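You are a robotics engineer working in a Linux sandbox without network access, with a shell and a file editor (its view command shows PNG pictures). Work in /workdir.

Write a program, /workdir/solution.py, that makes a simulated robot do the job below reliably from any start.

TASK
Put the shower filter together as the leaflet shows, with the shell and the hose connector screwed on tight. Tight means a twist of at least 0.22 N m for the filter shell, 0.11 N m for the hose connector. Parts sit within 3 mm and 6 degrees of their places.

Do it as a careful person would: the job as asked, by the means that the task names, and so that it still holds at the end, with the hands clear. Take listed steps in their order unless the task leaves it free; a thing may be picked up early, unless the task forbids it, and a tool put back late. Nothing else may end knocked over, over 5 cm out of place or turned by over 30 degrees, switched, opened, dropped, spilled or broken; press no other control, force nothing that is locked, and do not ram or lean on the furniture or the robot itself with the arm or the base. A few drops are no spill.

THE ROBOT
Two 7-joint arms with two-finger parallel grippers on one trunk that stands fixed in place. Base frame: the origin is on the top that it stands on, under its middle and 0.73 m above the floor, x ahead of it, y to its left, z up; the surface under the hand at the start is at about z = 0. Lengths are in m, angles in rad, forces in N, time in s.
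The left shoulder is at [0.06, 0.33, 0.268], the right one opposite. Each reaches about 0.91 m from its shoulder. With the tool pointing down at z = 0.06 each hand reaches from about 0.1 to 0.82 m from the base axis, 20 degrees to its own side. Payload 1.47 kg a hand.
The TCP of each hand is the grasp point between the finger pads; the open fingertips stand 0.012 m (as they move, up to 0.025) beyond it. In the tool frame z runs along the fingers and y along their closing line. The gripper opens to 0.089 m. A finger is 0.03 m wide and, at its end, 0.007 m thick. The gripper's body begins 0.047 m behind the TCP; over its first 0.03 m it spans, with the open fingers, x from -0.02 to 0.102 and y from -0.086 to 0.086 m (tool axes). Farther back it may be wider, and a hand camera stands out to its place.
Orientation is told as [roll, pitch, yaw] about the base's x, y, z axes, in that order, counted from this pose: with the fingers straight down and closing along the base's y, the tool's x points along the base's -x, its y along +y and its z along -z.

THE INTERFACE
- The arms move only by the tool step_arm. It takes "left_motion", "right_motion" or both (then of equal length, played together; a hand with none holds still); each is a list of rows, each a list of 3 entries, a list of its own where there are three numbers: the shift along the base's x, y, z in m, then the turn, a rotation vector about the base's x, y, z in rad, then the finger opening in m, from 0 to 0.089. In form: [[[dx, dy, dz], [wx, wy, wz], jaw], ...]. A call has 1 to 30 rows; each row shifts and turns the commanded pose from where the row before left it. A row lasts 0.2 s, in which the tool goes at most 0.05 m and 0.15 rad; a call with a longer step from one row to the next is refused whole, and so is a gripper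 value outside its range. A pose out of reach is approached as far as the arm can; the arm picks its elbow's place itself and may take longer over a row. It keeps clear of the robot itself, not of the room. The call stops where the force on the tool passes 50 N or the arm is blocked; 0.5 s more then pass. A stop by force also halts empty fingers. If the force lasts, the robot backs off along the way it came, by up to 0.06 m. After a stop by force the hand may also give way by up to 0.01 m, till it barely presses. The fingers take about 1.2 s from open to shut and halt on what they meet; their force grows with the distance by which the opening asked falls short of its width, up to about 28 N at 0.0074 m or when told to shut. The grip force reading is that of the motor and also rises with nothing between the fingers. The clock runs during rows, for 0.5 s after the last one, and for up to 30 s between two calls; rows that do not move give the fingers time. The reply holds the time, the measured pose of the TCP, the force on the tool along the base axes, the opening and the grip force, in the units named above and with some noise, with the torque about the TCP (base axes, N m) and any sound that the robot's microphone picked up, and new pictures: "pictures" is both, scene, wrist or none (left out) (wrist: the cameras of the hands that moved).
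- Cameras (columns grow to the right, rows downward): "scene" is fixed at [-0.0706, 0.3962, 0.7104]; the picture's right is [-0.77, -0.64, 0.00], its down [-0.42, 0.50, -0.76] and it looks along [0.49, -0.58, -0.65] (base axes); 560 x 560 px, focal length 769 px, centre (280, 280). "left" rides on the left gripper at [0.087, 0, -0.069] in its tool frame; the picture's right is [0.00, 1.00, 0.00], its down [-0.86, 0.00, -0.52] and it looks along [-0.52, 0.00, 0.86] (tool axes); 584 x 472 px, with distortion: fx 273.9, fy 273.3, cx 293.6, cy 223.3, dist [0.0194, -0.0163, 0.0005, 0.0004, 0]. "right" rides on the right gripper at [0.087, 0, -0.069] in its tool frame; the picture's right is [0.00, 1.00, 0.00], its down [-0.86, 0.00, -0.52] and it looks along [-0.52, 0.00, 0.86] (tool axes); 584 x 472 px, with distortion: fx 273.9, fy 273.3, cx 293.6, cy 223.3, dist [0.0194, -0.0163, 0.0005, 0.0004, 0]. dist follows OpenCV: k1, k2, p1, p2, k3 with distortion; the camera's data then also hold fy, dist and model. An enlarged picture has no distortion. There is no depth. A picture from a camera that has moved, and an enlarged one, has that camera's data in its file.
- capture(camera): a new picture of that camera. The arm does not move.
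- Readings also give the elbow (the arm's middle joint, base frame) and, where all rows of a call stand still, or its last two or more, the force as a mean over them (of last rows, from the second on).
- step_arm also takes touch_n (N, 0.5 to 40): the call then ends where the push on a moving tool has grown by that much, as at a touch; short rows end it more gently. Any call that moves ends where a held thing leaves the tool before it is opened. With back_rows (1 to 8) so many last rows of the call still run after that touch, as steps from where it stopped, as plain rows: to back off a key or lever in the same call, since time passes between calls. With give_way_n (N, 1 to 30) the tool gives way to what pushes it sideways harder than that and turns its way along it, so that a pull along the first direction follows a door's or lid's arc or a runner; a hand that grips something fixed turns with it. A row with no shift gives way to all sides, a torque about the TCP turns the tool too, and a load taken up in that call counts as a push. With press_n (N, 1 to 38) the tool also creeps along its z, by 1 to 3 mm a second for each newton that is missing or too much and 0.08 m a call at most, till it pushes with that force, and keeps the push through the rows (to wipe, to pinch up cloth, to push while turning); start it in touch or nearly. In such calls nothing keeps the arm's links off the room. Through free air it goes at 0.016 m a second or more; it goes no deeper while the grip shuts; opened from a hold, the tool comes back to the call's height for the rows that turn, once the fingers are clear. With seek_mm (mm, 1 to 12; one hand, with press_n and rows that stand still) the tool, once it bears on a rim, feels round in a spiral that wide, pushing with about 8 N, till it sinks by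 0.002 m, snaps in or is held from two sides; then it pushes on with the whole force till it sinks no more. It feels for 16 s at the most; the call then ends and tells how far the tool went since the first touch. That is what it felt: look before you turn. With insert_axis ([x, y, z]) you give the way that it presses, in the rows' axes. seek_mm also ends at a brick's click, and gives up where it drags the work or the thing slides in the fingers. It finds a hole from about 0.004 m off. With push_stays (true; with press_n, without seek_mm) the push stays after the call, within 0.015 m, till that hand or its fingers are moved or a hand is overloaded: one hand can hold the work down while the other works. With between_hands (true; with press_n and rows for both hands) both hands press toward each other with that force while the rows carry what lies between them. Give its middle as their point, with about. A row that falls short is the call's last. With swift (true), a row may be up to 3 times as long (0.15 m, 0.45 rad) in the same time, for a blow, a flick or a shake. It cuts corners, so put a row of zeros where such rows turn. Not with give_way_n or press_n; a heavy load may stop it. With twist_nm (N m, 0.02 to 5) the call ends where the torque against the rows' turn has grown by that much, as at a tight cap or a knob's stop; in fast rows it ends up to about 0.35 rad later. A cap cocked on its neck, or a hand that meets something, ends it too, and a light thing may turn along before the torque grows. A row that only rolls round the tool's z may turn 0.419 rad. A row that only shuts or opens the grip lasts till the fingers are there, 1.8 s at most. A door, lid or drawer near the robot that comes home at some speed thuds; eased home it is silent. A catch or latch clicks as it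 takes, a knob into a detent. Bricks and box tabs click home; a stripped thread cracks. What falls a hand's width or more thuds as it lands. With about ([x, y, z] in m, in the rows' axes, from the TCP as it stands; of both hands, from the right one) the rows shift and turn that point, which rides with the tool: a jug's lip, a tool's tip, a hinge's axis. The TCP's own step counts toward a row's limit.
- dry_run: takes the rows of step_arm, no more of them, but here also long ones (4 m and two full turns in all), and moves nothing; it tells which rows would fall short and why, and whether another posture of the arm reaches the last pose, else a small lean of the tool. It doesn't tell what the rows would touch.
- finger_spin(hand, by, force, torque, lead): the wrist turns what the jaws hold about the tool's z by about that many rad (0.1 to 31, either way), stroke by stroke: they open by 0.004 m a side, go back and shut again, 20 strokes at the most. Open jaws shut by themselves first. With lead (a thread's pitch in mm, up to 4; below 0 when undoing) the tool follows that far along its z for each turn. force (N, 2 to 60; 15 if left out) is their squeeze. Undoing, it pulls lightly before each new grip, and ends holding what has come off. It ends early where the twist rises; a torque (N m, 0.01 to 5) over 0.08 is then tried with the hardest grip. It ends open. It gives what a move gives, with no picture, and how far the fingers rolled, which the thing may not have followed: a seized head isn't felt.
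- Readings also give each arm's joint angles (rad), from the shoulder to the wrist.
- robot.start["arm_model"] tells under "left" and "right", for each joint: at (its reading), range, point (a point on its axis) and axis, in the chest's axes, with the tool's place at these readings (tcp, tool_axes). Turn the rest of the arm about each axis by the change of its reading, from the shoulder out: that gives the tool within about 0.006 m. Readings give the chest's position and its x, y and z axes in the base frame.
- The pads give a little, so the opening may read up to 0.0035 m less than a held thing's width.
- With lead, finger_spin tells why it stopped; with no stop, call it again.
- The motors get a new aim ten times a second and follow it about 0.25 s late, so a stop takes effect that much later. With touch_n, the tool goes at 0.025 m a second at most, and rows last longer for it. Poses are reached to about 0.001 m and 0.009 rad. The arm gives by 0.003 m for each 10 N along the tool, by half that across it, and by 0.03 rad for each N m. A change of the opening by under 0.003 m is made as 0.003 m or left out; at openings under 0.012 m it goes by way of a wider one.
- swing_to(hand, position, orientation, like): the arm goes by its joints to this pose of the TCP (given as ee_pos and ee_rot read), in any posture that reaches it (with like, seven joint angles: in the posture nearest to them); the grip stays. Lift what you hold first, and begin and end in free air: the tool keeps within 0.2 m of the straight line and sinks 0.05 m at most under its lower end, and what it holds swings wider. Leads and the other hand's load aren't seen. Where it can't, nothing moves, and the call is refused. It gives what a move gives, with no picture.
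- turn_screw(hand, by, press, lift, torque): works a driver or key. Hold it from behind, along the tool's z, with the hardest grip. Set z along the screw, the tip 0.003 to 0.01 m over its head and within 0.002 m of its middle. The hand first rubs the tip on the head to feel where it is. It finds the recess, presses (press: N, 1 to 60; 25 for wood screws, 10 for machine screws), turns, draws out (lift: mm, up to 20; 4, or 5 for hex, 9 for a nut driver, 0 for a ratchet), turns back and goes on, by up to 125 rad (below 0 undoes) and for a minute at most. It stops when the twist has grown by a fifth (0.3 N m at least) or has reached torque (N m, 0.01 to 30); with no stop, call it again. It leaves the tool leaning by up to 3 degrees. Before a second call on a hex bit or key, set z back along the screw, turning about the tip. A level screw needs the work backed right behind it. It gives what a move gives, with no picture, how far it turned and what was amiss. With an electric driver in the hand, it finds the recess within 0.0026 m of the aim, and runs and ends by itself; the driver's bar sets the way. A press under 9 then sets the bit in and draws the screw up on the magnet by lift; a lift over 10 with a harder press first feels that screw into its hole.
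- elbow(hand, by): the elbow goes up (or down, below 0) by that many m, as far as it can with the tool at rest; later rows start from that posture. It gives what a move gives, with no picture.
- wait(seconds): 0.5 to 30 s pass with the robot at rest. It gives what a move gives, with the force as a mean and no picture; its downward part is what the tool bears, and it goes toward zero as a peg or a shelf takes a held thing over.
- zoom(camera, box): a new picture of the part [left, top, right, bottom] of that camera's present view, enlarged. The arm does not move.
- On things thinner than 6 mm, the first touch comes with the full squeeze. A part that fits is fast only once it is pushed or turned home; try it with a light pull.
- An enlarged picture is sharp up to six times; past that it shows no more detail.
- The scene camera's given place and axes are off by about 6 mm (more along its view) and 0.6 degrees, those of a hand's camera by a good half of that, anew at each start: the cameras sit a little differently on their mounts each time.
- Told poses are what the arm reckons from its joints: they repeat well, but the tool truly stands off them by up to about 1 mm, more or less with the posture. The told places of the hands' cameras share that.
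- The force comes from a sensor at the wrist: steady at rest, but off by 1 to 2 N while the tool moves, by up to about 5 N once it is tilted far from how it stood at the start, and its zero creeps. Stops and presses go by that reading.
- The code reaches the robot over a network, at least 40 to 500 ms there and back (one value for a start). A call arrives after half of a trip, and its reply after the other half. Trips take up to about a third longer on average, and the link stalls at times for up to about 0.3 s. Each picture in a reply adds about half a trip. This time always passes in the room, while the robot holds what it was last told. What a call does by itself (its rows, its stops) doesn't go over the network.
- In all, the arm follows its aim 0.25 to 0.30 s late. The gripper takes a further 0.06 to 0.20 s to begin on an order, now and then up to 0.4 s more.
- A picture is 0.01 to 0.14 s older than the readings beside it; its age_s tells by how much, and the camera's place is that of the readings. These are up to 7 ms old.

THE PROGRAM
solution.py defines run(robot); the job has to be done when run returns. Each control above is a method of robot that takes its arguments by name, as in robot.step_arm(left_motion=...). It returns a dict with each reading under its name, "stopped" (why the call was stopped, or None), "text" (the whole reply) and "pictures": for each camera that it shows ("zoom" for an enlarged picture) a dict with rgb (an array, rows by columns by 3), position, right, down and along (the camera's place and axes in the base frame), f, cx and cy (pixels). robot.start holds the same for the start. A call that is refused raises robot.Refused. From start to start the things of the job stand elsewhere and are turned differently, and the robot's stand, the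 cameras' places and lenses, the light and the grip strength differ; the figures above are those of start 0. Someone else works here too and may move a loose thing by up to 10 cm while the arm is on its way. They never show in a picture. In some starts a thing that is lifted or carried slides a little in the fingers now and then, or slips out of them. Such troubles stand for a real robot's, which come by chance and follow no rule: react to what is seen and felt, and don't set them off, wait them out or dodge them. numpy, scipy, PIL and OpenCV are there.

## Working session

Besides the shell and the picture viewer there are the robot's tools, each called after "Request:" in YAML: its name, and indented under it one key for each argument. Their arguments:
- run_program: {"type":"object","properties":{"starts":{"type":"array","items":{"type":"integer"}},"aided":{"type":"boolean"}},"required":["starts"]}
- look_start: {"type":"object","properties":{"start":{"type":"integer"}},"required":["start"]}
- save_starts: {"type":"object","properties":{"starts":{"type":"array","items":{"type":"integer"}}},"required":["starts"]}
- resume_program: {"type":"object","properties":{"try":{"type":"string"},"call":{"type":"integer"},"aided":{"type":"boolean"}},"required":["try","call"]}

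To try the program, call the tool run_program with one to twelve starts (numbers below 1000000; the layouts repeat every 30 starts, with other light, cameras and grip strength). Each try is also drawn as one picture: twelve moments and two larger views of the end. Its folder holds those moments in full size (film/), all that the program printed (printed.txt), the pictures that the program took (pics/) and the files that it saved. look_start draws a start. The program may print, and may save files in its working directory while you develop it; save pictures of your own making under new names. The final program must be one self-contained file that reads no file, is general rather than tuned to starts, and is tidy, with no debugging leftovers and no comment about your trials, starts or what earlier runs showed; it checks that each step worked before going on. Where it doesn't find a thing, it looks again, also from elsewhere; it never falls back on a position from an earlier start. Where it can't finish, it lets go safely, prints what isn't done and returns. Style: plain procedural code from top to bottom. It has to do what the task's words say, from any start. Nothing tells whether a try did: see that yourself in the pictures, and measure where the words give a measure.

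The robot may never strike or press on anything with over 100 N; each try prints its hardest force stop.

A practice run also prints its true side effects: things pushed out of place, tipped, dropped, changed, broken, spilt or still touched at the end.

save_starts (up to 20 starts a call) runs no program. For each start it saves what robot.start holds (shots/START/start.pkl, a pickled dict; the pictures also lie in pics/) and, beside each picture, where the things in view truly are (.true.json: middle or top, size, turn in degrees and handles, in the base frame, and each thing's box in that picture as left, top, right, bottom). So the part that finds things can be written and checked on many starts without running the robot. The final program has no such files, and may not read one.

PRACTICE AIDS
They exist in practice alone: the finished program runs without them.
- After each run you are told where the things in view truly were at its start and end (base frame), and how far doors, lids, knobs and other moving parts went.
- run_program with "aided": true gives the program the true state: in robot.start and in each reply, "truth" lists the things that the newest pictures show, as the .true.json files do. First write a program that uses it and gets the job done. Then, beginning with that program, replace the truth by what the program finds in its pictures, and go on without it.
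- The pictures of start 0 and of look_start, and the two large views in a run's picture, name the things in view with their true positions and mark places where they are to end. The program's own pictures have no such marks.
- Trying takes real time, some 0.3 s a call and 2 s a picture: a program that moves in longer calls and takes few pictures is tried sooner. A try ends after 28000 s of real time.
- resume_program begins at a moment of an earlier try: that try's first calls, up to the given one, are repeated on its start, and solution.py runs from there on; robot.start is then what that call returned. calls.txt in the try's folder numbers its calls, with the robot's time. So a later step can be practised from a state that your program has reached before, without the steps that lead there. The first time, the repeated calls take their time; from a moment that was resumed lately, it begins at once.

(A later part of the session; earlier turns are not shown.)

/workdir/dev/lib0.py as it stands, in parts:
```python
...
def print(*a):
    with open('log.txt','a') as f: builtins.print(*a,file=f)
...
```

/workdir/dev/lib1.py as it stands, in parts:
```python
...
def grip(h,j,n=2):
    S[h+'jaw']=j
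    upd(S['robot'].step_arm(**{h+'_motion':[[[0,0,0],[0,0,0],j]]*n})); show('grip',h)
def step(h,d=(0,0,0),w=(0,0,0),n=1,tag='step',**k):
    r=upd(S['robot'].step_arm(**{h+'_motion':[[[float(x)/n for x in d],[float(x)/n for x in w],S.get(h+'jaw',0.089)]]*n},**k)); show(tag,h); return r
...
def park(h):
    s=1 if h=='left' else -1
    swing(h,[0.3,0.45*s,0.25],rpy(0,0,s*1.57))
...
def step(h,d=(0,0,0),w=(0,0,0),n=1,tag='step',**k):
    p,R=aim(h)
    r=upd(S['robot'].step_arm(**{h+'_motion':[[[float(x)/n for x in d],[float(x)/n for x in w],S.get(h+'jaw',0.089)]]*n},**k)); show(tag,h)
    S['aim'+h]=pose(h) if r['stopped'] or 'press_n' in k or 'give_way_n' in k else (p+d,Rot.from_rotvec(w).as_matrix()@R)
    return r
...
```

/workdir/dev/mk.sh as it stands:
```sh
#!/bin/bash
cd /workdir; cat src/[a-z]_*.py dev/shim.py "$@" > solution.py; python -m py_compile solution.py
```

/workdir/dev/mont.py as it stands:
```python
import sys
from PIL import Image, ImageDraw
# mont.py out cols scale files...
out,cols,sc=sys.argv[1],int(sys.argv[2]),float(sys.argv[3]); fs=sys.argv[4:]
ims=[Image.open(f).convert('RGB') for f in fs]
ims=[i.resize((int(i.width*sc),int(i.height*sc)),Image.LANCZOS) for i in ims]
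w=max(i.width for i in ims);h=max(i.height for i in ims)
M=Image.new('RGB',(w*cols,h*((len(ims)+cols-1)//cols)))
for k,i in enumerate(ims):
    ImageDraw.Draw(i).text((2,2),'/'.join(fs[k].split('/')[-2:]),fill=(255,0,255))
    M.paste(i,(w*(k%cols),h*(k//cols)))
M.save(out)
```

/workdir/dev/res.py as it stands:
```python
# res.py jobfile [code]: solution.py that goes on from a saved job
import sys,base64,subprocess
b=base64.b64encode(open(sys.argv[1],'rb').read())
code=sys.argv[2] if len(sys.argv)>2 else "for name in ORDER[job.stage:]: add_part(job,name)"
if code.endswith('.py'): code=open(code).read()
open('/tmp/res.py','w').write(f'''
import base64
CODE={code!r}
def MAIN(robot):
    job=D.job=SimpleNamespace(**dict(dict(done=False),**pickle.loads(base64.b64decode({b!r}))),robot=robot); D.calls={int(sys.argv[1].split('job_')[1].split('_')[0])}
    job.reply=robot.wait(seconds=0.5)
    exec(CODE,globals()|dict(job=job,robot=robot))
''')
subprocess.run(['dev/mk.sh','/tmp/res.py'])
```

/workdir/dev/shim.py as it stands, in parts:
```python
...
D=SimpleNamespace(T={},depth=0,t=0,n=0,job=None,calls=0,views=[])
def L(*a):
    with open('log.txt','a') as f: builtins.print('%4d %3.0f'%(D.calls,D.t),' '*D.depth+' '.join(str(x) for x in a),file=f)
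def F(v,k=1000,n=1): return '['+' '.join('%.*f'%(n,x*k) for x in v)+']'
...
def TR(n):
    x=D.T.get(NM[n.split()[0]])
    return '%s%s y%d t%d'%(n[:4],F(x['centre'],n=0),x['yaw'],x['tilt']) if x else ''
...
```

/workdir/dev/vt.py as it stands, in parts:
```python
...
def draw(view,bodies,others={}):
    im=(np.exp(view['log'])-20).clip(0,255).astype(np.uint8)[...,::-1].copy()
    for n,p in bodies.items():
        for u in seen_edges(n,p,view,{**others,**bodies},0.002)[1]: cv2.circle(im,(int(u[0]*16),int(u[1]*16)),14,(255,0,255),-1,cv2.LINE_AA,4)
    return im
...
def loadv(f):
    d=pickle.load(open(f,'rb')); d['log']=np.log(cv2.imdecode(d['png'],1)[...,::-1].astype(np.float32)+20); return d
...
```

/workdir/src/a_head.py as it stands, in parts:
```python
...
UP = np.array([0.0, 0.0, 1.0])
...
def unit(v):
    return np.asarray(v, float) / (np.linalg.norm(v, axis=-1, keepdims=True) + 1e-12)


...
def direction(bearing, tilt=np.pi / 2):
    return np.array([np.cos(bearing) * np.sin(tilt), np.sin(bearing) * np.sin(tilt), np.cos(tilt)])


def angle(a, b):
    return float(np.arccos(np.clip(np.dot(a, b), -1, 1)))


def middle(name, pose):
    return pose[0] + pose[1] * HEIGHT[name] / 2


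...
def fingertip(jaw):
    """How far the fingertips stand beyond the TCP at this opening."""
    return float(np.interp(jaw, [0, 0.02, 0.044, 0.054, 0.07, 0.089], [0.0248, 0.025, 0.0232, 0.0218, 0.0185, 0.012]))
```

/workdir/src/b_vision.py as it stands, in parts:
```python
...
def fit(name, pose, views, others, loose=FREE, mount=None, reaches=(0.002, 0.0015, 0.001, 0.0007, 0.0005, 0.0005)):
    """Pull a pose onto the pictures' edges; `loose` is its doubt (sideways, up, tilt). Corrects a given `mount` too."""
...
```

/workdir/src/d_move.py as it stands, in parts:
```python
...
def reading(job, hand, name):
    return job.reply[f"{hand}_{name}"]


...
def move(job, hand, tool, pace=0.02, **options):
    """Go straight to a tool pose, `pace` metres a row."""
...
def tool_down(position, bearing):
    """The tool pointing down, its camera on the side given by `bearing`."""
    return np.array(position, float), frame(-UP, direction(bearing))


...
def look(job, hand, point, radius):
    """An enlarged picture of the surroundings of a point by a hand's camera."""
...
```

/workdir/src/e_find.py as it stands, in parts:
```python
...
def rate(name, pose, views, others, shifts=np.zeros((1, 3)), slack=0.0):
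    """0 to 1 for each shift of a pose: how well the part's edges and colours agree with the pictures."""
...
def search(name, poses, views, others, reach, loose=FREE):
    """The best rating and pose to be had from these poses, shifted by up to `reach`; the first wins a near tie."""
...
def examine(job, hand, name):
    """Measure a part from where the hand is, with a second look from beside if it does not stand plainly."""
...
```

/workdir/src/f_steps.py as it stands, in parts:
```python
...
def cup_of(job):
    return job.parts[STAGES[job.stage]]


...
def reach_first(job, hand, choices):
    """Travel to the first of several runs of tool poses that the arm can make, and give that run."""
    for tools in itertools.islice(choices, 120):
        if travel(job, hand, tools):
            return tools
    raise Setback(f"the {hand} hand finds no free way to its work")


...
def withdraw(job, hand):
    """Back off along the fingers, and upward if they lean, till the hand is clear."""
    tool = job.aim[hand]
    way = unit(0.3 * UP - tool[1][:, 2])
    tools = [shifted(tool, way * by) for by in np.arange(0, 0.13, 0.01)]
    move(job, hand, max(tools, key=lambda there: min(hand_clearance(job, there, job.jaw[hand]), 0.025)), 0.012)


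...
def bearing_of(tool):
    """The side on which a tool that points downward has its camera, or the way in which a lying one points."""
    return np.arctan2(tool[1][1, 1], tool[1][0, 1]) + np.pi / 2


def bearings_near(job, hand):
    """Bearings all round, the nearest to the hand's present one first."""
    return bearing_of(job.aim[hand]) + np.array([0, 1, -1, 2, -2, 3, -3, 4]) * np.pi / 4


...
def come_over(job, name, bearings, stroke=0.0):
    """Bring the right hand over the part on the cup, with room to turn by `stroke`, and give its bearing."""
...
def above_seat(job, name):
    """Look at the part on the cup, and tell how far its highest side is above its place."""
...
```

```bash
cd /workdir; ls runs/034_start1/*seat_ring* runs/034_start16/*seat_ring*; cat > /tmp/e1.py <<'E'
def st(tag): L('STATE',tag,TR('ring'),TR('cup'))
come_over(job, "ring", bearings_near(job, "right"))
for k,(jaw,f) in enumerate(((0.059,0),(0.057,0),(0.055,0))):
    if above_seat(job,"ring")<0.0025: break
    st('start')
    x, y = job.parts["ring"][1][:2]
    across = np.arctan2(y, x) + np.array([0.5, -0.5]) * np.pi
    b=come_over(job, "ring", sorted(across, key=lambda bearing: -np.cos(bearing - bearing_of(job.aim["right"]))))
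    foot=cup_of(job)[0]
    grip(job,'right',0.07)
    move(job,'right',tool_down(foot+UP*(0.043+fingertip(jaw)),b),0.005,touch_n=3); st('down')
    grip(job,'right',jaw); st('closed')
    for i in range(6):
        step(job,'right',UP*0.003,rows=2); st('up %d'%i)
    grip(job,'right',0.064); st('open')
    withdraw(job,'right'); st('out')
E
python dev/res.py runs/034_start1/job_126_seat_ring.pkl /tmp/e1.py
```

```text
runs/034_start1/job_126_seat_ring.pkl
runs/034_start1/job_207_seat_ring.pkl
runs/034_start1/job_291_seat_ring.pkl
runs/034_start16/job_138_seat_ring.pkl
runs/034_start16/job_215_seat_ring.pkl
```

Request:
resume_program:
  try: "034_start1"
  call: 126
  aided: true

```text
start 1: the program ran to its end; ended at 292 s after 56 calls; force stops 0; side effects: none; picture: runs/035_start1/film.png
truly, at the start (base frame, m): filter cup middle [0.286, -0.003, 0.038], turned 12.0 degrees; strainer middle [0.137, 0.036, 0.035], turned -12.0 degrees; pleated cartridge middle [0.322, 0.176, 0.039], turned -94.0 degrees; sealing ring middle [0.203, -0.106, 0.02], turned -94.0 degrees; filter shell middle [0.362, -0.111, 0.045], turned 50.0 degrees; hose connector middle [0.357, 0.102, 0.028], turned 127.0 degrees; shower filter leaflet middle [0.551, 0.086, 0.133], turned -91.0 degrees; teal work board middle [0.267, 0.015, 0.009], turned -94.0 degrees; face cloth middle [0.412, 0.543, 0.018], its own corners [[0.47, 0.545, 0.003], [0.446, 0.441, 0.018], [0.392, 0.421, 0.029], [0.469, 0.659, 0.003]], 29% lying open
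truly, at the end (base frame, m): filter cup middle [0.287, -0.002, 0.038], turned 12.0 degrees; strainer middle [0.288, -0.002, 0.059], turned -7.0 degrees; pleated cartridge middle [0.288, -0.003, 0.071], turned -93.0 degrees; sealing ring middle [0.286, -0.002, 0.062], turned -95.0 degrees; filter shell middle [0.362, -0.111, 0.045], turned 50.0 degrees; hose connector middle [0.357, 0.102, 0.028], turned 128.0 degrees; teal work board middle [0.267, 0.015, 0.009], turned -94.0 degrees; shower filter leaflet middle [0.551, 0.086, 0.133], turned -91.0 degrees; face cloth middle [0.412, 0.543, 0.018], its own corners [[0.47, 0.545, 0.003], [0.446, 0.441, 0.018], [0.392, 0.421, 0.029], [0.469, 0.659, 0.003]], 29% lying open
```

```bash
cd /workdir; grep "STATE\|SEE ring\|Error" runs/035_start1/log.txt | cut -c1-120
```

```text
 133 219  SEE ring 0.52 1 [282.0 -1.5 49.7] tilt 4.8 err[-3.2 1.4 -10.3] t20
 136 225  SEE ring 0.68 2 [285.2 -1.8 59.4] tilt 20.8 err[-0.8 0.8 -0.8] t20
 136 225 STATE start ring[285 -3 63] y-91 t20 cup[287 -2 38] y12 t0
 139 233 STATE down ring[285 -3 63] y-91 t20 cup[287 -2 38] y12 t0
 140 235 STATE closed ring[285 -3 63] y-91 t20 cup[287 -2 38] y12 t0
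 141 236 STATE up 0 ring[286 -2 63] y-92 t16 cup[287 -2 38] y12 t1
 142 237 STATE up 1 ring[286 -2 62] y-92 t16 cup[287 -2 38] y12 t0
 143 238 STATE up 2 ring[286 -2 62] y-92 t16 cup[287 -2 38] y12 t0
 144 239 STATE up 3 ring[286 -2 62] y-92 t16 cup[287 -2 38] y12 t0
 145 241 STATE up 4 ring[286 -2 62] y-92 t16 cup[287 -2 38] y12 t0
 146 242 STATE up 5 ring[286 -2 62] y-92 t16 cup[287 -2 38] y12 t0
 147 243 STATE open ring[286 -2 62] y-92 t16 cup[287 -2 38] y12 t0
 148 245 STATE out ring[286 -2 62] y-92 t16 cup[287 -2 38] y12 t0
 150 245  SEE ring 0.64 1 [284.9 -0.1 49.8] tilt 3.1 err[-1.1 2.1 -9.2] t16
 153 250  SEE ring 0.71 2 [285.8 -0.3 53.4] tilt 5.3 err[-0.4 1.5 -5.6] t16
 153 250 STATE start ring[286 -2 62] y-92 t16 cup[287 -2 38] y12 t0
 156 257 STATE down ring[286 -2 62] y-92 t16 cup[287 -2 38] y12 t0
 157 258 STATE closed ring[286 -2 62] y-93 t16 cup[287 -2 38] y12 t0
 158 260 STATE up 0 ring[287 -2 65] y-93 t16 cup[287 -1 38] y12 t1
 159 261 STATE up 1 ring[286 -2 68] y-93 t16 cup[287 -2 38] y12 t1
 160 262 STATE up 2 ring[287 -2 71] y-93 t16 cup[287 -2 38] y12 t1
 161 263 STATE up 3 ring[286 -3 75] y-93 t16 cup[287 -2 38] y12 t0
 162 264 STATE up 4 ring[287 -2 77] y-93 t16 cup[287 -2 38] y12 t0
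 163 265 STATE up 5 ring[287 -2 81] y-93 t16 cup[287 -2 38] y12 t0
 164 266 STATE open ring[287 -2 60] y-95 t10 cup[287 -2 38] y12 t0
 165 268 STATE out ring[287 -2 60] y-95 t10 cup[287 -2 38] y12 t0
 167 268  SEE ring 0.63 1 [286.8 -0.7 55.3] tilt 7.7 err[-0.4 1.0 -1.7] t10
 170 273  SEE ring 0.75 2 [287.2 -1.3 57.0] tilt 9.4 err[-0.3 0.7 -0.0] t10
 170 273 STATE start ring[287 -2 60] y-95 t10 cup[287 -2 38] y12 t0
 173 280 STATE down ring[287 -2 60] y-95 t10 cup[287 -2 38] y12 t0
 174 282 STATE closed ring[287 -2 60] y-95 t10 cup[287 -2 38] y12 t0
 175 284 STATE up 0 ring[287 -2 63] y-95 t10 cup[287 -2 38] y12 t0
 176 285 STATE up 1 ring[287 -2 67] y-95 t10 cup[287 -2 38] y12 t0
 177 286 STATE up 2 ring[287 -2 69] y-95 t10 cup[287 -2 38] y12 t0
 178 287 STATE up 3 ring[287 -2 72] y-95 t10 cup[287 -2 38] y12 t0
 179 288 STATE up 4 ring[288 -1 76] y-95 t10 cup[287 -2 38] y12 t0
 180 289 STATE up 5 ring[287 -1 78] y-95 t10 cup[287 -2 38] y12 t0
 181 290 STATE open ring[286 -2 62] y-95 t16 cup[287 -2 38] y12 t0
 182 292 STATE out ring[286 -2 62] y-95 t16 cup[287 -2 38] y12 t0
```

```bash
cd /workdir; grep "^ *1[3-6][0-9] .*\.step" runs/035_start1/log.txt | sed -n 4,22p | cut -c1-110; ls runs/034_start1/*take*; grep "take ring" runs/034_start1/log.txt; cat > /tmp/e2.py <<'E'
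def st(tag): L('STATE',tag,TR('ring'),TR('cup'),'w%.1f g%.1f'%(reading(job,'right','gripper_width')*1000,reading(job,'right','grasp_force')))
park(job,'left')
foot=job.parts['ring'][0]
b0=np.arctan2(job.board[1][1,0],job.board[1][0,0])
reach_first(job,'right',[[tool_down(foot+UP*0.1,b),tool_down(foot+UP*0.02,b)] for b in (b0,b0+np.pi)])
examine(job,'right','ring')
b=bearing_of(job.aim['right'])
for jaw,z in ((0.058,0.005),(0.057,0.005),(0.055,0.005),(0.057,0.002),(0.052,0.005)):
    foot=np.array(D.T['sealing ring']['centre'])*[1,1,0]+UP*0.017
    grip(job,'right',0.07)
    move(job,'right',tool_down(foot+UP*(fingertip(jaw)-z),b),0.005,touch_n=3); st('down')
    grip(job,'right',jaw); st('closed %s %s'%(jaw,z))
    v=look(job,'right',foot,0.05); draw(v,{},'closed')
    step(job,'right',UP*0.003,rows=2); st('up')
    step(job,'right',UP*0.02,rows=6); st('up')
    step(job,'right',-UP*0.023,rows=8,touch_n=2); st('back')
    grip(job,'right',0.07)
E
python dev/res.py $(ls runs/034_start1/job_10*take*|tail -1) /tmp/e2.py
```

```text
 136 225  .step_ r  [286.8 -2.2 157.6] [0.01 0.00 2.62] F[-0.2 -0.3 -0.1] M[0.05 -0.03 0.00] w19.6 g0
 138 230 .step_ r  [286.2 -2.0 149.7] [-0.00 -0.00 1.87] F[-0.1 -0.1 -0.1] M[0.02 -0.02 0.01] w69.6 g0
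 139 233 .step_ r touch=3 [286.4 -2.4 73.3] [-0.00 -0.00 1.87] F[-0.2 -0.1 0.0] M[0.01 -0.03 0.01] w69.6 g0 ri
 140 235 .step_ r  [286.1 -2.5 73.3] [0.00 -0.00 1.87] F[-1.0 -0.4 0.2] M[0.02 0.00 0.00] w58.8 g0
 141 236 .step_ r  [286.5 -2.2 76.4] [-0.00 -0.00 1.87] F[-0.9 -0.4 -0.2] M[0.01 -0.05 0.01] w58.8 g0
 142 237 .step_ r  [286.3 -2.1 79.1] [-0.00 -0.00 1.87] F[0.0 0.1 0.0] M[-0.01 0.00 0.00] w58.8 g0
 143 238 .step_ r  [286.5 -1.6 82.2] [-0.00 -0.00 1.87] F[-0.1 -0.1 -0.2] M[0.02 -0.03 0.00] w58.8 g0
 144 239 .step_ r  [286.5 -2.2 85.6] [-0.00 -0.00 1.87] F[-0.1 0.0 -0.1] M[0.00 -0.01 0.00] w58.8 g0
 145 241 .step_ r  [286.5 -2.1 87.7] [-0.00 -0.00 1.87] F[-0.2 -0.1 -0.1] M[0.01 -0.03 0.00] w58.8 g0
 146 242 .step_ r  [286.4 -2.1 91.5] [-0.00 -0.00 1.87] F[-0.2 -0.1 0.0] M[0.02 -0.04 0.00] w58.8 g0
 147 243 .step_ r  [286.4 -2.2 91.2] [-0.00 -0.00 1.87] F[-0.1 -0.2 -0.1] M[0.03 -0.02 0.00] w63.6 g0
 148 245 .step_ r  [286.1 -2.3 141.8] [-0.00 -0.00 1.87] F[0.1 0.2 -0.1] M[0.00 -0.01 0.00] w63.6 g0
 151 248  .step_ r  [228.2 -20.3 161.2] [-0.00 -0.00 1.87] F[-0.1 -0.2 0.1] M[0.02 -0.01 0.01] w63.6 g0
 153 250  .step_ r  [286.7 -2.2 141.5] [0.00 -0.00 1.87] F[-0.1 -0.1 0.0] M[0.02 -0.02 0.00] w63.6 g0
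 155 253 .step_ r  [286.6 -2.0 150.2] [-0.00 -0.00 2.04] F[-0.3 -0.1 0.0] M[0.02 -0.04 0.00] w69.6 g0
 156 257 .step_ r touch=3 [286.2 -2.3 75.2] [0.00 -0.00 2.04] F[-0.3 -0.2 0.0] M[0.03 -0.05 0.00] w69.6 g0 rin
 157 258 .step_ r  [286.0 -2.3 75.3] [0.00 -0.00 2.04] F[-0.7 -0.3 0.2] M[0.02 -0.02 0.00] w57.6 g2
 158 260 .step_ r  [286.4 -1.6 77.5] [-0.00 -0.00 2.04] F[-0.5 -0.6 -0.1] M[0.01 -0.02 0.01] w57.6 g2
 159 261 .step_ r  [286.3 -1.6 80.8] [-0.00 -0.00 2.04] F[-0.8 -0.4 -0.3] M[0.00 -0.02 0.00] w57.6 g2
runs/034_start1/job_104_take.pkl
runs/034_start1/job_25_take.pkl
runs/034_start1/job_349_take.pkl
runs/034_start1/job_371_take.pkl
runs/034_start1/job_393_take.pkl
runs/034_start1/job_478_take.pkl
runs/034_start1/job_55_take.pkl
 104 183  take ring
```

Request:
resume_program:
  try: "034_start1"
  call: 104
  aided: true

```text
start 1: the program ran to its end; ended at 243 s after 43 calls; force stops 0; side effects: none; picture: runs/036_start1/film.png
truly, at the start (base frame, m): filter cup middle [0.286, -0.003, 0.038], turned 12.0 degrees; strainer middle [0.137, 0.036, 0.035], turned -12.0 degrees; pleated cartridge middle [0.322, 0.176, 0.039], turned -94.0 degrees; sealing ring middle [0.203, -0.106, 0.02], turned -94.0 degrees; filter shell middle [0.362, -0.111, 0.045], turned 50.0 degrees; hose connector middle [0.357, 0.102, 0.028], turned 127.0 degrees; shower filter leaflet middle [0.551, 0.086, 0.133], turned -91.0 degrees; teal work board middle [0.267, 0.015, 0.009], turned -94.0 degrees; face cloth middle [0.412, 0.543, 0.018], its own corners [[0.47, 0.545, 0.003], [0.446, 0.441, 0.018], [0.392, 0.421, 0.029], [0.469, 0.659, 0.003]], 29% lying open
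truly, at the end (base frame, m): filter cup middle [0.287, -0.002, 0.038], turned 12.0 degrees; pleated cartridge middle [0.288, -0.003, 0.071], turned -94.0 degrees; sealing ring middle [0.203, -0.107, 0.02], turned -94.0 degrees; filter shell middle [0.362, -0.111, 0.045], turned 50.0 degrees; hose connector middle [0.357, 0.102, 0.028], turned 128.0 degrees; teal work board middle [0.267, 0.015, 0.009], turned -94.0 degrees; face cloth middle [0.412, 0.543, 0.018], its own corners [[0.47, 0.545, 0.003], [0.446, 0.441, 0.018], [0.392, 0.421, 0.029], [0.469, 0.659, 0.003]], 29% lying open; shower filter leaflet middle [0.551, 0.086, 0.133], turned -91.0 degrees
```

```bash
cd /workdir; grep "STATE\|SEE ring\|Error" runs/036_start1/log.txt | sed 's/cup\[.*t0//' | cut -c1-120; python dev/mont.py /tmp/a.png 3 0.8 runs/036_start1/v*closed.jpg
```

```text
 107 187  SEE ring 0.78 1 [203.0 -106.2 17.0] tilt 0.0 err[-0.0 -0.2 -0.0] t0
 109 193 STATE down ring[203 -106 20] y-94 t0  w70.0 g0.1
 110 194 STATE closed 0.058 0.005 ring[203 -106 20] y-94 t0  w58.4 g0.4
 112 196 STATE up ring[204 -106 23] y-94 t0  w58.4 g0.2
 113 198 STATE up ring[203 -106 41] y-94 t0  w58.4 g0.2
 114 200 STATE back ring[204 -106 20] y-94 t0  w58.4 g0.2
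 117 204 STATE down ring[204 -106 20] y-94 t0  w70.4 g0.1
 118 205 STATE closed 0.057 0.005 ring[204 -106 20] y-94 t0  w56.8 g0.4
 120 207 STATE up ring[204 -106 23] y-94 t0  w56.8 g0.6
 121 208 STATE up ring[203 -106 20] y-94 t0  w56.4 g0.2
 122 210 STATE back ring[203 -106 20] y-94 t1  w56.4 g0.5
 125 214 STATE down ring[203 -106 20] y-94 t0  w69.6 g0.1
 126 215 STATE closed 0.055 0.005 ring[203 -106 20] y-94 t0  w55.2 g0.9
 128 217 STATE up ring[203 -106 20] y-94 t0  w55.2 g0.3
 129 219 STATE up ring[203 -106 20] y-94 t0  w54.8 g0.0
 130 221 STATE back ring[203 -106 20] y-94 t0  w54.8 g0.5
 133 224 STATE down ring[203 -106 20] y-94 t0  w69.6 g0.1
 134 226 STATE closed 0.057 0.002 ring[203 -107 20] y-94 t0  w57.2 g0.5
 136 227 STATE up ring[203 -106 20] y-94 t0  w57.2 g1.3
 137 229 STATE up ring[203 -106 20] y-94 t0  w56.8 g0.0
 138 231 STATE back ring[203 -107 21] y-94 t3  w56.8 g0.0
 141 235 STATE down ring[203 -107 20] y-94 t0  w69.6 g0.0
 142 236 STATE closed 0.052 0.005 ring[203 -107 20] y-94 t0  w52.4 g1.0
 144 238 STATE up ring[203 -107 20] y-94 t0  w52.0 g0.9
 145 240 STATE up ring[203 -107 20] y-94 t0  w52.0 g0.1
 146 242 STATE back ring[203 -107 20] y-94 t0  w52.0 g0.4
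```

View /tmp/a.png

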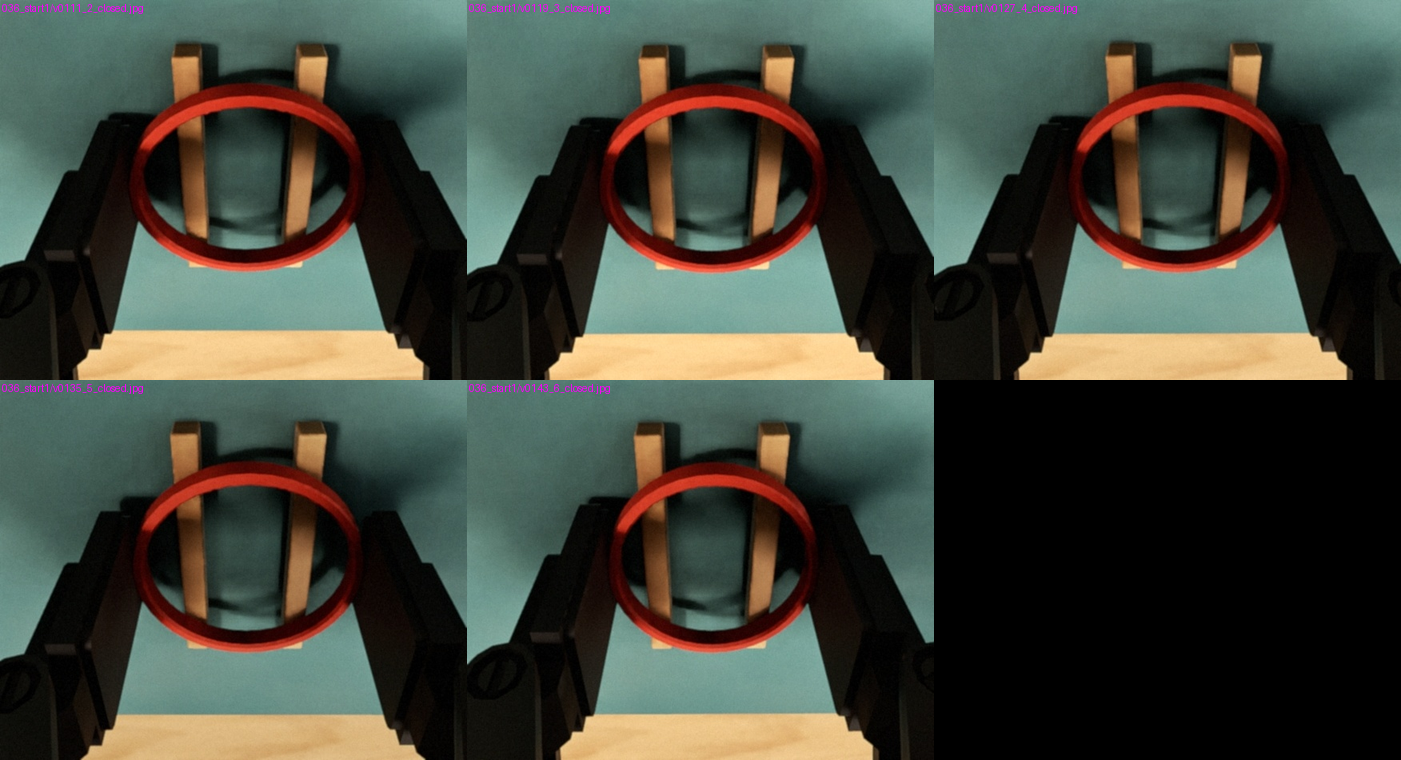

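```bash
cd /workdir; cat > dev/tring.py <<'E'
exec(open('/workdir/dev/vt.py').read())
import collections,os
G=collections.defaultdict(list)
for f in sorted(glob.glob('/workdir/runs/03[345]_*/v*[0-9]_ring.pkl')): G[f.rsplit('_',2)[0]].append(f)
cases=[]
for k,fs in G.items():
    if len(fs)!=2: continue
    d=pickle.load(open(fs[0],'rb')); x=d['truth']['sealing ring']
    if x['centre'][2]>0.045 and 'cup with cartridge' in d['others']: cases.append((k,fs))
def poses2(foot):
    out=[]
    for high,tilt in HYP:
        for axis in [direction(a,tilt) for a in np.arange(NB if tilt else 1)*2*np.pi/NB]:
            out.append((foot+UP*(0.043+high)-axis*0.003,axis))
    return out
if __name__=='__main__':
  for k,fs in cases[int(sys.argv[1])::int(sys.argv[2])]:
    vs=[loadv(f) for f in fs]; o=vs[0]['others']; x=vs[0]['truth']['sealing ring']; foot=o['cup with cartridge'][0]
    def S(r,p): return '%.2f z%+.1f t%2.0f'%(r,(middle('ring',p)[2]-x['centre'][2])*1000,np.degrees(angle(p[1],UP)))
    p=vs[0]['bodies']['ring']; line=[k.split('runs/')[1],'z%.0f t%2d'%(x['centre'][2]*1000,x['tilt']),'| was',S(rate('ring',p,vs,o)[0],p)]
    HYP,NB=((0,0),(0.004,0.12),(0.008,0.2),(0.01,0.33),(0.015,0)),12
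    P=poses2(foot)
    line+=['| A',S(*search('ring',P,vs,o,0.0))]
    line+=['| B',S(*search('ring',P,vs,o,0.0,(0.001,0.002,0.1)))]
    fits=[fit('ring',p,vs,o,(0.001,0.002,0.1)) for p in P]; rs=[rate('ring',p,vs,o)[0] for p in fits]; i=int(np.argmax(rs))
    line+=['| all',S(rs[i],fits[i])]
    print(*line,flush=True)
E
export OMP_NUM_THREADS=1; time (python dev/tring.py 0 2 > /tmp/f1.txt 2>&1 & python dev/tring.py 1 2 > /tmp/f2.txt 2>&1; wait); sort /tmp/f1.txt /tmp/f2.txt | sed 's/_start/_/'
```

```text
033_0/v0123 z61 t16 | was 0.79 z-0.4 t16 | A 0.78 z-0.1 t16 | B 0.77 z-0.7 t16 | all 0.77 z-0.7 t16
033_0/v0141 z53 t 0 | was 0.86 z-0.2 t 1 | A 0.86 z-0.2 t 1 | B 0.85 z-0.2 t 1 | all 0.85 z-0.2 t 1
033_10/v0134 z62 t18 | was 0.81 z-0.8 t 9 | A 0.82 z-1.8 t 8 | B 0.82 z-0.3 t11 | all 0.82 z-0.3 t11
033_10/v0151 z53 t 0 | was 0.77 z-0.0 t 1 | A 0.77 z-0.0 t 1 | B 0.77 z-0.0 t 1 | all 0.77 z-0.0 t 1
033_11/v0166 z62 t11 | was 0.75 z+0.1 t13 | A 0.78 z-0.5 t11 | B 0.79 z-0.6 t11 | all 0.79 z-0.6 t11
033_11/v0183 z53 t 0 | was 0.77 z-0.8 t 7 | A 0.77 z+0.1 t 4 | B 0.79 z+0.1 t 2 | all 0.80 z+1.1 t 2
033_11/v0200 z53 t 0 | was 0.86 z-0.1 t 1 | A 0.86 z-0.1 t 1 | B 0.86 z-0.0 t 1 | all 0.86 z+0.9 t 2
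033_13/v0229 z62 t16 | was 0.73 z-0.4 t16 | A 0.73 z-0.3 t16 | B 0.74 z+0.1 t16 | all 0.74 z+0.1 t16
033_13/v0246 z53 t 0 | was 0.75 z-0.6 t 3 | A 0.75 z-0.6 t 3 | B 0.77 z-0.1 t 1 | all 0.79 z+1.0 t 3
033_3/v0137 z62 t17 | was 0.77 z-0.8 t10 | A 0.30 z-9.6 t 4 | B 0.30 z-9.3 t 4 | all 0.30 z-9.3 t 4
033_3/v0154 z62 t17 | was 0.75 z+0.0 t19 | A 0.73 z+0.0 t19 | B 0.73 z+0.2 t19 | all 0.73 z+0.2 t19
033_3/v0171 z62 t18 | was 0.80 z-0.1 t20 | A 0.79 z-1.1 t19 | B 0.80 z-0.5 t18 | all 0.80 z-0.5 t18
033_3/v0189 z53 t 0 | was 0.83 z+0.2 t 1 | A 0.83 z+0.2 t 1 | B 0.83 z+0.2 t 1 | all 0.83 z+0.2 t 1
033_4/v0143 z63 t15 | was 0.77 z-1.2 t15 | A 0.78 z-0.6 t17 | B 0.78 z-0.5 t18 | all 0.78 z-0.5 t18
033_4/v0160 z53 t 0 | was 0.79 z+1.9 t 2 | A 0.77 z-0.0 t 2 | B 0.78 z+0.1 t 2 | all 0.79 z+1.3 t 2
033_4/v0177 z53 t 0 | was 0.82 z-0.3 t 1 | A 0.81 z-0.3 t 1 | B 0.80 z-0.3 t 1 | all 0.82 z+0.8 t 2
033_6/v0115 z62 t13 | was 0.84 z-0.0 t11 | A 0.84 z-0.3 t12 | B 0.84 z-0.3 t13 | all 0.84 z-0.3 t13
033_6/v0127 z62 t12 | was 0.82 z-0.4 t12 | A 0.81 z+0.3 t12 | B 0.81 z-0.3 t12 | all 0.81 z-0.3 t12
033_6/v0145 z53 t 0 | was 0.80 z+0.6 t 2 | A 0.78 z+0.7 t 1 | B 0.78 z+0.6 t 1 | all 0.81 z+1.2 t 2
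033_7/v0104 z63 t20 | was 0.83 z-1.1 t13 | A 0.82 z-2.3 t19 | B 0.82 z-2.2 t19 | all 0.82 z-2.2 t19
033_7/v0121 z62 t10 | was 0.86 z-0.7 t17 | A 0.85 z-1.0 t17 | B 0.85 z-0.9 t15 | all 0.85 z-0.9 t15
033_7/v0139 z60 t 9 | was 0.86 z+0.5 t10 | A 0.86 z+0.4 t10 | B 0.86 z+0.7 t10 | all 0.86 z+0.7 t10
033_7/v0156 z53 t 0 | was 0.82 z+1.3 t 2 | A 0.80 z+1.2 t 1 | B 0.82 z+1.0 t 1 | all 0.82 z+1.9 t 2
033_8/v0165 z53 t 0 | was 0.80 z-0.4 t 6 | A 0.80 z-0.4 t 6 | B 0.76 z+0.3 t 2 | all 0.79 z+2.6 t 8
033_8/v0182 z53 t 0 | was 0.79 z+0.9 t 1 | A 0.78 z+0.8 t 1 | B 0.78 z+0.6 t 1 | all 0.81 z+1.9 t 3
033_9/v0108 z63 t15 | was 0.82 z-0.3 t15 | A 0.80 z-0.4 t15 | B 0.81 z-0.2 t16 | all 0.81 z-0.2 t16
033_9/v0120 z62 t11 | was 0.80 z+1.0 t15 | A 0.84 z+0.6 t11 | B 0.83 z+0.6 t11 | all 0.83 z+0.6 t11
033_9/v0137 z61 t 9 | was 0.85 z+0.7 t 6 | A 0.86 z-0.0 t 8 | B 0.87 z+0.0 t 8 | all 0.87 z+0.0 t 8
033_9/v0154 z53 t 0 | was 0.86 z+1.4 t 1 | A 0.86 z+1.4 t 1 | B 0.85 z+1.2 t 0 | all 0.85 z+1.2 t 0
034_0/v0125 z62 t17 | was 0.75 z-0.3 t19 | A 0.79 z-0.4 t17 | B 0.78 z-0.1 t18 | all 0.78 z-0.1 t18
034_0/v0138 z62 t15 | was 0.82 z-1.1 t15 | A 0.82 z-0.9 t15 | B 0.82 z-0.9 t15 | all 0.82 z-0.9 t15
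034_0/v0151 z61 t14 | was 0.77 z-0.5 t14 | A 0.79 z-0.3 t14 | B 0.80 z+0.5 t14 | all 0.80 z+0.5 t14
034_0/v0169 z53 t 0 | was 0.81 z-0.4 t 4 | A 0.80 z-0.3 t 4 | B 0.80 z-0.3 t 3 | all 0.82 z+0.8 t 1
034_1/v0135 z63 t20 | was 0.51 z-1.2 t15 | A 0.61 z-1.5 t18 | B 0.62 z-0.9 t19 | all 0.62 z-0.9 t19
034_1/v0147 z63 t20 | was 0.59 z-1.8 t16 | A 0.58 z-1.9 t18 | B 0.57 z-1.3 t18 | all 0.57 z-1.3 t18
034_1/v0165 z63 t20 | was 0.58 z-1.7 t16 | A 0.60 z-1.5 t17 | B 0.58 z-0.9 t18 | all 0.58 z-0.9 t18
034_1/v0182 z63 t21 | was 0.74 z-0.7 t20 | A 0.67 z-2.4 t18 | B 0.70 z-1.7 t21 | all 0.70 z-1.7 t21
034_1/v0213 z63 t22 | was 0.72 z+0.2 t23 | A 0.48 z-1.9 t23 | B 0.48 z-1.4 t23 | all 0.48 z-1.4 t23
034_1/v0230 z63 t21 | was 0.72 z-0.3 t23 | A 0.60 z-4.8 t12 | B 0.59 z-2.6 t19 | all 0.59 z-3.3 t10
034_1/v0247 z63 t20 | was 0.71 z+0.1 t20 | A 0.66 z-2.0 t19 | B 0.65 z-1.6 t20 | all 0.65 z-1.6 t20
034_1/v0265 z63 t19 | was 0.74 z-0.9 t17 | A 0.78 z-0.7 t19 | B 0.78 z-0.6 t19 | all 0.78 z-0.6 t19
034_1/v0297 z63 t21 | was 0.71 z+0.6 t23 | A 0.57 z-1.8 t20 | B 0.57 z-1.4 t20 | all 0.57 z-1.4 t20
034_1/v0314 z63 t21 | was 0.75 z+1.6 t25 | A 0.52 z-4.1 t21 | B 0.49 z-2.0 t22 | all 0.49 z-2.0 t22
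034_1/v0331 z62 t18 | was 0.75 z+0.4 t20 | A 0.77 z-0.2 t19 | B 0.77 z+0.2 t19 | all 0.77 z+0.2 t19
034_1/v0348 z53 t 0 | was 0.81 z-0.2 t 5 | A 0.80 z+0.8 t 1 | B 0.80 z+0.6 t 1 | all 0.80 z+0.6 t 1
034_12/v0127 z62 t19 | was 0.69 z-2.6 t16 | A 0.77 z+0.0 t21 | B 0.77 z+0.2 t21 | all 0.77 z+0.2 t21
034_12/v0144 z53 t 0 | was 0.78 z-0.0 t 3 | A 0.79 z+0.3 t 3 | B 0.82 z+0.3 t 1 | all 0.82 z+0.3 t 1
034_14/v0124 z62 t14 | was 0.81 z-1.0 t15 | A 0.80 z-1.2 t14 | B 0.80 z-1.1 t14 | all 0.80 z-1.1 t14
034_14/v0136 z62 t12 | was 0.84 z-0.5 t12 | A 0.84 z-0.6 t12 | B 0.85 z-0.6 t13 | all 0.85 z-0.6 t13
034_14/v0154 z53 t 0 | was 0.79 z-1.9 t 7 | A 0.84 z-1.6 t 1 | B 0.86 z-1.2 t 1 | all 0.86 z-1.2 t 1
034_15/v0148 z62 t13 | was 0.83 z-0.6 t13 | A 0.84 z-0.8 t13 | B 0.85 z-0.7 t13 | all 0.85 z-0.7 t13
034_15/v0165 z53 t 0 | was 0.79 z+0.6 t 2 | A 0.81 z+0.5 t 1 | B 0.82 z+0.4 t 1 | all 0.82 z+0.4 t 1
034_16/v0147 z63 t21 | was 0.70 z-1.0 t19 | A 0.43 z-2.2 t16 | B 0.43 z-0.2 t18 | all 0.43 z-0.2 t18
034_16/v0164 z63 t21 | was 0.77 z-0.8 t22 | A 0.48 z-7.4 t10 | B 0.49 z-6.7 t 9 | all 0.55 z-4.1 t11
034_16/v0181 z63 t20 | was 0.77 z-1.0 t21 | A 0.65 z-2.9 t19 | B 0.69 z-2.4 t19 | all 0.69 z-2.4 t19
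034_16/v0194 z63 t20 | was 0.77 z-1.1 t21 | A 0.64 z-3.0 t16 | B 0.65 z-2.0 t17 | all 0.65 z-2.0 t17
034_16/v0221 z62 t18 | was 0.77 z-1.3 t19 | A 0.76 z-1.1 t19 | B 0.76 z-0.8 t19 | all 0.76 z-0.8 t19
034_16/v0233 z53 t 0 | was 0.79 z-1.1 t 7 | A 0.83 z-0.9 t 2 | B 0.82 z-0.7 t 2 | all 0.82 z-0.7 t 2
034_17/v0167 z62 t14 | was 0.77 z+0.2 t16 | A 0.75 z+0.2 t15 | B 0.76 z+0.4 t16 | all 0.76 z+0.4 t16
034_17/v0184 z53 t 0 | was 0.76 z+0.3 t 5 | A 0.79 z+1.6 t 1 | B 0.80 z+1.2 t 1 | all 0.80 z+1.2 t 1
034_17/v0201 z53 t 0 | was 0.74 z+1.0 t 2 | A 0.76 z+0.9 t 2 | B 0.75 z+0.7 t 1 | all 0.78 z+1.2 t 2
034_5/v0175 z53 t 0 | was 0.79 z+1.4 t 1 | A 0.43 z-4.0 t 8 | B 0.39 z-2.0 t 5 | all 0.39 z-2.0 t 5
035_1/v0136 z63 t20 | was 0.68 z-0.8 t21 | A 0.62 z-2.6 t18 | B 0.62 z-1.8 t18 | all 0.62 z-1.8 t18
035_1/v0153 z62 t16 | was 0.71 z-5.6 t 5 | A 0.78 z-1.7 t15 | B 0.77 z-1.5 t14 | all 0.77 z-1.5 t14
035_1/v0170 z60 t10 | was 0.75 z-0.0 t 9 | A 0.77 z+0.2 t10 | B 0.76 z+0.4 t10 | all 0.76 z+0.4 t10
real	1m58.047s
user	3m49.339s
sys	0m0.715s
```

```bash
cd /workdir; cat > /tmp/e1.py <<'E'
def st(tag): L('STATE',tag,TR('ring'),TR('cup'),F(reading(job,'right','wrist_force'),1))
come_over(job, "ring", bearings_near(job, "right"))
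for k,(r0,r1,up) in enumerate(((0.030,0.0275,0.012),(0.030,0.0275,0.012),(0.029,0.027,0.012))):
    if above_seat(job,"ring")<0.0035: break
    st('start')
    x, y = job.parts["ring"][1][:2]
    across = np.arctan2(y, x) + np.array([0.5, -0.5]) * np.pi
    b=come_over(job, "ring", sorted(across, key=lambda bearing: -np.cos(bearing - bearing_of(job.aim["right"]))))
    foot=cup_of(job)[0]; low=unit([x,y,0]); jaw=0.072
    grip(job,'right',jaw)
    move(job,'right',tool_down(foot+UP*(0.043+fingertip(jaw)),b),0.005,touch_n=3); st('down')
    step(job,'right',-low*(jaw/2-r0),rows=4); st('in')
    for i in range(6):
        step(job,'right',(UP*up-low*(r0-r1))/6,rows=2); st('up %d'%i)
    step(job,'right',low*(jaw/2-r1),rows=4); st('back')
    withdraw(job,'right'); st('out')
E
python dev/res.py runs/034_start1/job_126_seat_ring.pkl /tmp/e1.py
```

```text
(no output)
```

Request:
resume_program:
  try: "034_start1"
  call: 126
  aided: true

```text
start 1: the program ran to its end; ended at 286 s after 53 calls; force stops 0; side effects: none; picture: runs/037_start1/film.png
truly, at the start (base frame, m): filter cup middle [0.286, -0.003, 0.038], turned 12.0 degrees; strainer middle [0.137, 0.036, 0.035], turned -12.0 degrees; pleated cartridge middle [0.322, 0.176, 0.039], turned -94.0 degrees; sealing ring middle [0.203, -0.106, 0.02], turned -94.0 degrees; filter shell middle [0.362, -0.111, 0.045], turned 50.0 degrees; hose connector middle [0.357, 0.102, 0.028], turned 127.0 degrees; shower filter leaflet middle [0.551, 0.086, 0.133], turned -91.0 degrees; teal work board middle [0.267, 0.015, 0.009], turned -94.0 degrees; face cloth middle [0.412, 0.543, 0.018], its own corners [[0.47, 0.545, 0.003], [0.446, 0.441, 0.018], [0.392, 0.421, 0.029], [0.469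, 0.659, 0.003]], 29% lying open
truly, at the end (base frame, m): filter cup middle [0.287, -0.002, 0.038], turned 12.0 degrees; strainer middle [0.288, -0.002, 0.059], turned -8.0 degrees; pleated cartridge middle [0.288, -0.002, 0.071], turned -94.0 degrees; sealing ring middle [0.285, -0.002, 0.063], turned -92.0 degrees; filter shell middle [0.362, -0.111, 0.045], turned 50.0 degrees; hose connector middle [0.357, 0.102, 0.028], turned 128.0 degrees; teal work board middle [0.267, 0.015, 0.009], turned -94.0 degrees; shower filter leaflet middle [0.551, 0.086, 0.133], turned -91.0 degrees; face cloth middle [0.412, 0.543, 0.018], its own corners [[0.47, 0.545, 0.003], [0.446, 0.441, 0.018], [0.392, 0.421, 0.029], [0.469, 0.659, 0.003]], 29% lying open
```

```bash
cd /workdir; grep "STATE\|SEE ring\|Error" runs/037_start1/log.txt | cut -c1-120
```

```text
 130 215  SEE ring 0.52 1 [281.9 -1.6 49.9] tilt 4.6 err[-3.3 1.3 -10.1] t20
 133 220  SEE ring 0.67 2 [285.3 -2.0 59.6] tilt 20.6 err[-0.7 0.7 -0.6] t20
 133 220 STATE start ring[285 -3 63] y-91 t20 cup[287 -2 38] y12 t0 [0.0 -0.2 0.1]
 136 228 STATE down ring[285 -3 63] y-91 t20 cup[287 -2 38] y12 t0 [-0.2 -0.1 0.1]
 137 229 STATE in ring[285 -3 63] y-91 t20 cup[287 -2 38] y12 t0 [-0.3 0.0 -0.1]
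 138 231 STATE up 0 ring[285 -3 63] y-91 t20 cup[287 -2 38] y12 t0 [-0.2 0.1 0.1]
 139 232 STATE up 1 ring[285 -3 63] y-91 t20 cup[287 -2 38] y12 t0 [-0.2 -0.2 -0.1]
 140 233 STATE up 2 ring[285 -3 63] y-91 t20 cup[287 -2 38] y12 t0 [-0.3 -0.2 -0.1]
 141 234 STATE up 3 ring[285 -3 63] y-91 t20 cup[287 -2 38] y12 t0 [-0.3 -0.2 0.0]
 142 235 STATE up 4 ring[285 -3 63] y-91 t20 cup[287 -2 38] y12 t0 [-0.3 -0.1 -0.1]
 143 236 STATE up 5 ring[285 -3 63] y-91 t20 cup[287 -2 38] y12 t0 [-0.2 0.1 0.0]
 144 238 STATE back ring[285 -3 63] y-91 t20 cup[287 -2 38] y12 t0 [-0.2 -0.2 0.0]
 145 240 STATE out ring[285 -3 63] y-91 t20 cup[287 -2 38] y12 t0 [-0.2 0.0 0.1]
 147 240  SEE ring 0.64 1 [285.7 -1.5 59.8] tilt 22.3 err[-0.3 1.0 -0.4] t20
 150 244  SEE ring 0.67 2 [285.9 -1.7 59.6] tilt 21.7 err[-0.1 0.9 -0.6] t20
 150 244 STATE start ring[285 -3 63] y-91 t20 cup[287 -2 38] y12 t0 [-0.4 0.2 0.1]
 153 251 STATE down ring[285 -3 63] y-91 t20 cup[287 -2 38] y12 t0 [-0.2 -0.2 0.0]
 154 253 STATE in ring[285 -2 63] y-91 t20 cup[287 -2 38] y12 t0 [-1.2 -0.3 0.1]
 155 254 STATE up 0 ring[285 -2 63] y-91 t20 cup[287 -2 38] y12 t0 [-0.3 -0.2 0.0]
 156 255 STATE up 1 ring[285 -2 63] y-91 t20 cup[287 -2 38] y12 t0 [-0.2 -0.1 -0.1]
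 157 256 STATE up 2 ring[285 -2 63] y-91 t20 cup[287 -2 38] y12 t0 [-0.2 0.0 -0.2]
 158 257 STATE up 3 ring[285 -2 63] y-91 t20 cup[287 -2 38] y12 t0 [-0.2 -0.1 -0.3]
 159 258 STATE up 4 ring[285 -2 63] y-91 t20 cup[287 -2 38] y12 t0 [-0.3 -0.2 0.0]
 160 260 STATE up 5 ring[285 -2 63] y-91 t20 cup[287 -2 38] y12 t0 [-0.2 -0.2 0.1]
 161 261 STATE back ring[285 -2 63] y-91 t20 cup[287 -2 38] y12 t0 [-0.4 -0.3 0.1]
 162 263 STATE out ring[285 -2 63] y-91 t20 cup[287 -2 38] y12 t0 [0.0 -0.1 0.0]
 164 263  SEE ring 0.66 1 [285.6 -1.2 59.5] tilt 21.2 err[-0.4 0.3 -0.7] t20
 167 268  SEE ring 0.69 2 [285.7 -1.9 60.4] tilt 21.5 err[-0.3 -0.4 0.1] t20
 167 268 STATE start ring[285 -2 63] y-91 t20 cup[287 -2 38] y12 t0 [0.0 -0.2 -0.1]
 170 274 STATE down ring[285 -2 63] y-91 t20 cup[287 -2 38] y12 t0 [-0.3 -0.2 -0.1]
 171 276 STATE in ring[285 -3 63] y-91 t19 cup[287 -2 38] y12 t0 [-1.8 -0.6 0.8]
 172 277 STATE up 0 ring[285 -2 63] y-92 t20 cup[287 -2 38] y12 t0 [-0.1 -0.2 -0.1]
 173 278 STATE up 1 ring[285 -2 63] y-92 t20 cup[287 -2 38] y12 t0 [-0.1 -0.1 -0.2]
 174 279 STATE up 2 ring[285 -2 63] y-92 t20 cup[287 -2 38] y12 t0 [-0.2 -0.1 -0.1]
 175 280 STATE up 3 ring[285 -2 63] y-92 t20 cup[287 -2 38] y12 t0 [-0.1 -0.2 -0.2]
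 176 282 STATE up 4 ring[285 -2 63] y-92 t20 cup[287 -2 38] y12 t0 [-0.1 -0.1 -0.2]
 177 283 STATE up 5 ring[285 -2 63] y-92 t20 cup[287 -2 38] y12 t0 [-0.2 -0.2 -0.1]
 178 284 STATE back ring[285 -2 63] y-92 t20 cup[287 -2 38] y12 t0 [0.0 -0.1 -0.1]
 179 286 STATE out ring[285 -2 63] y-92 t20 cup[287 -2 38] y12 t0 [-0.2 0.0 -0.1]
```

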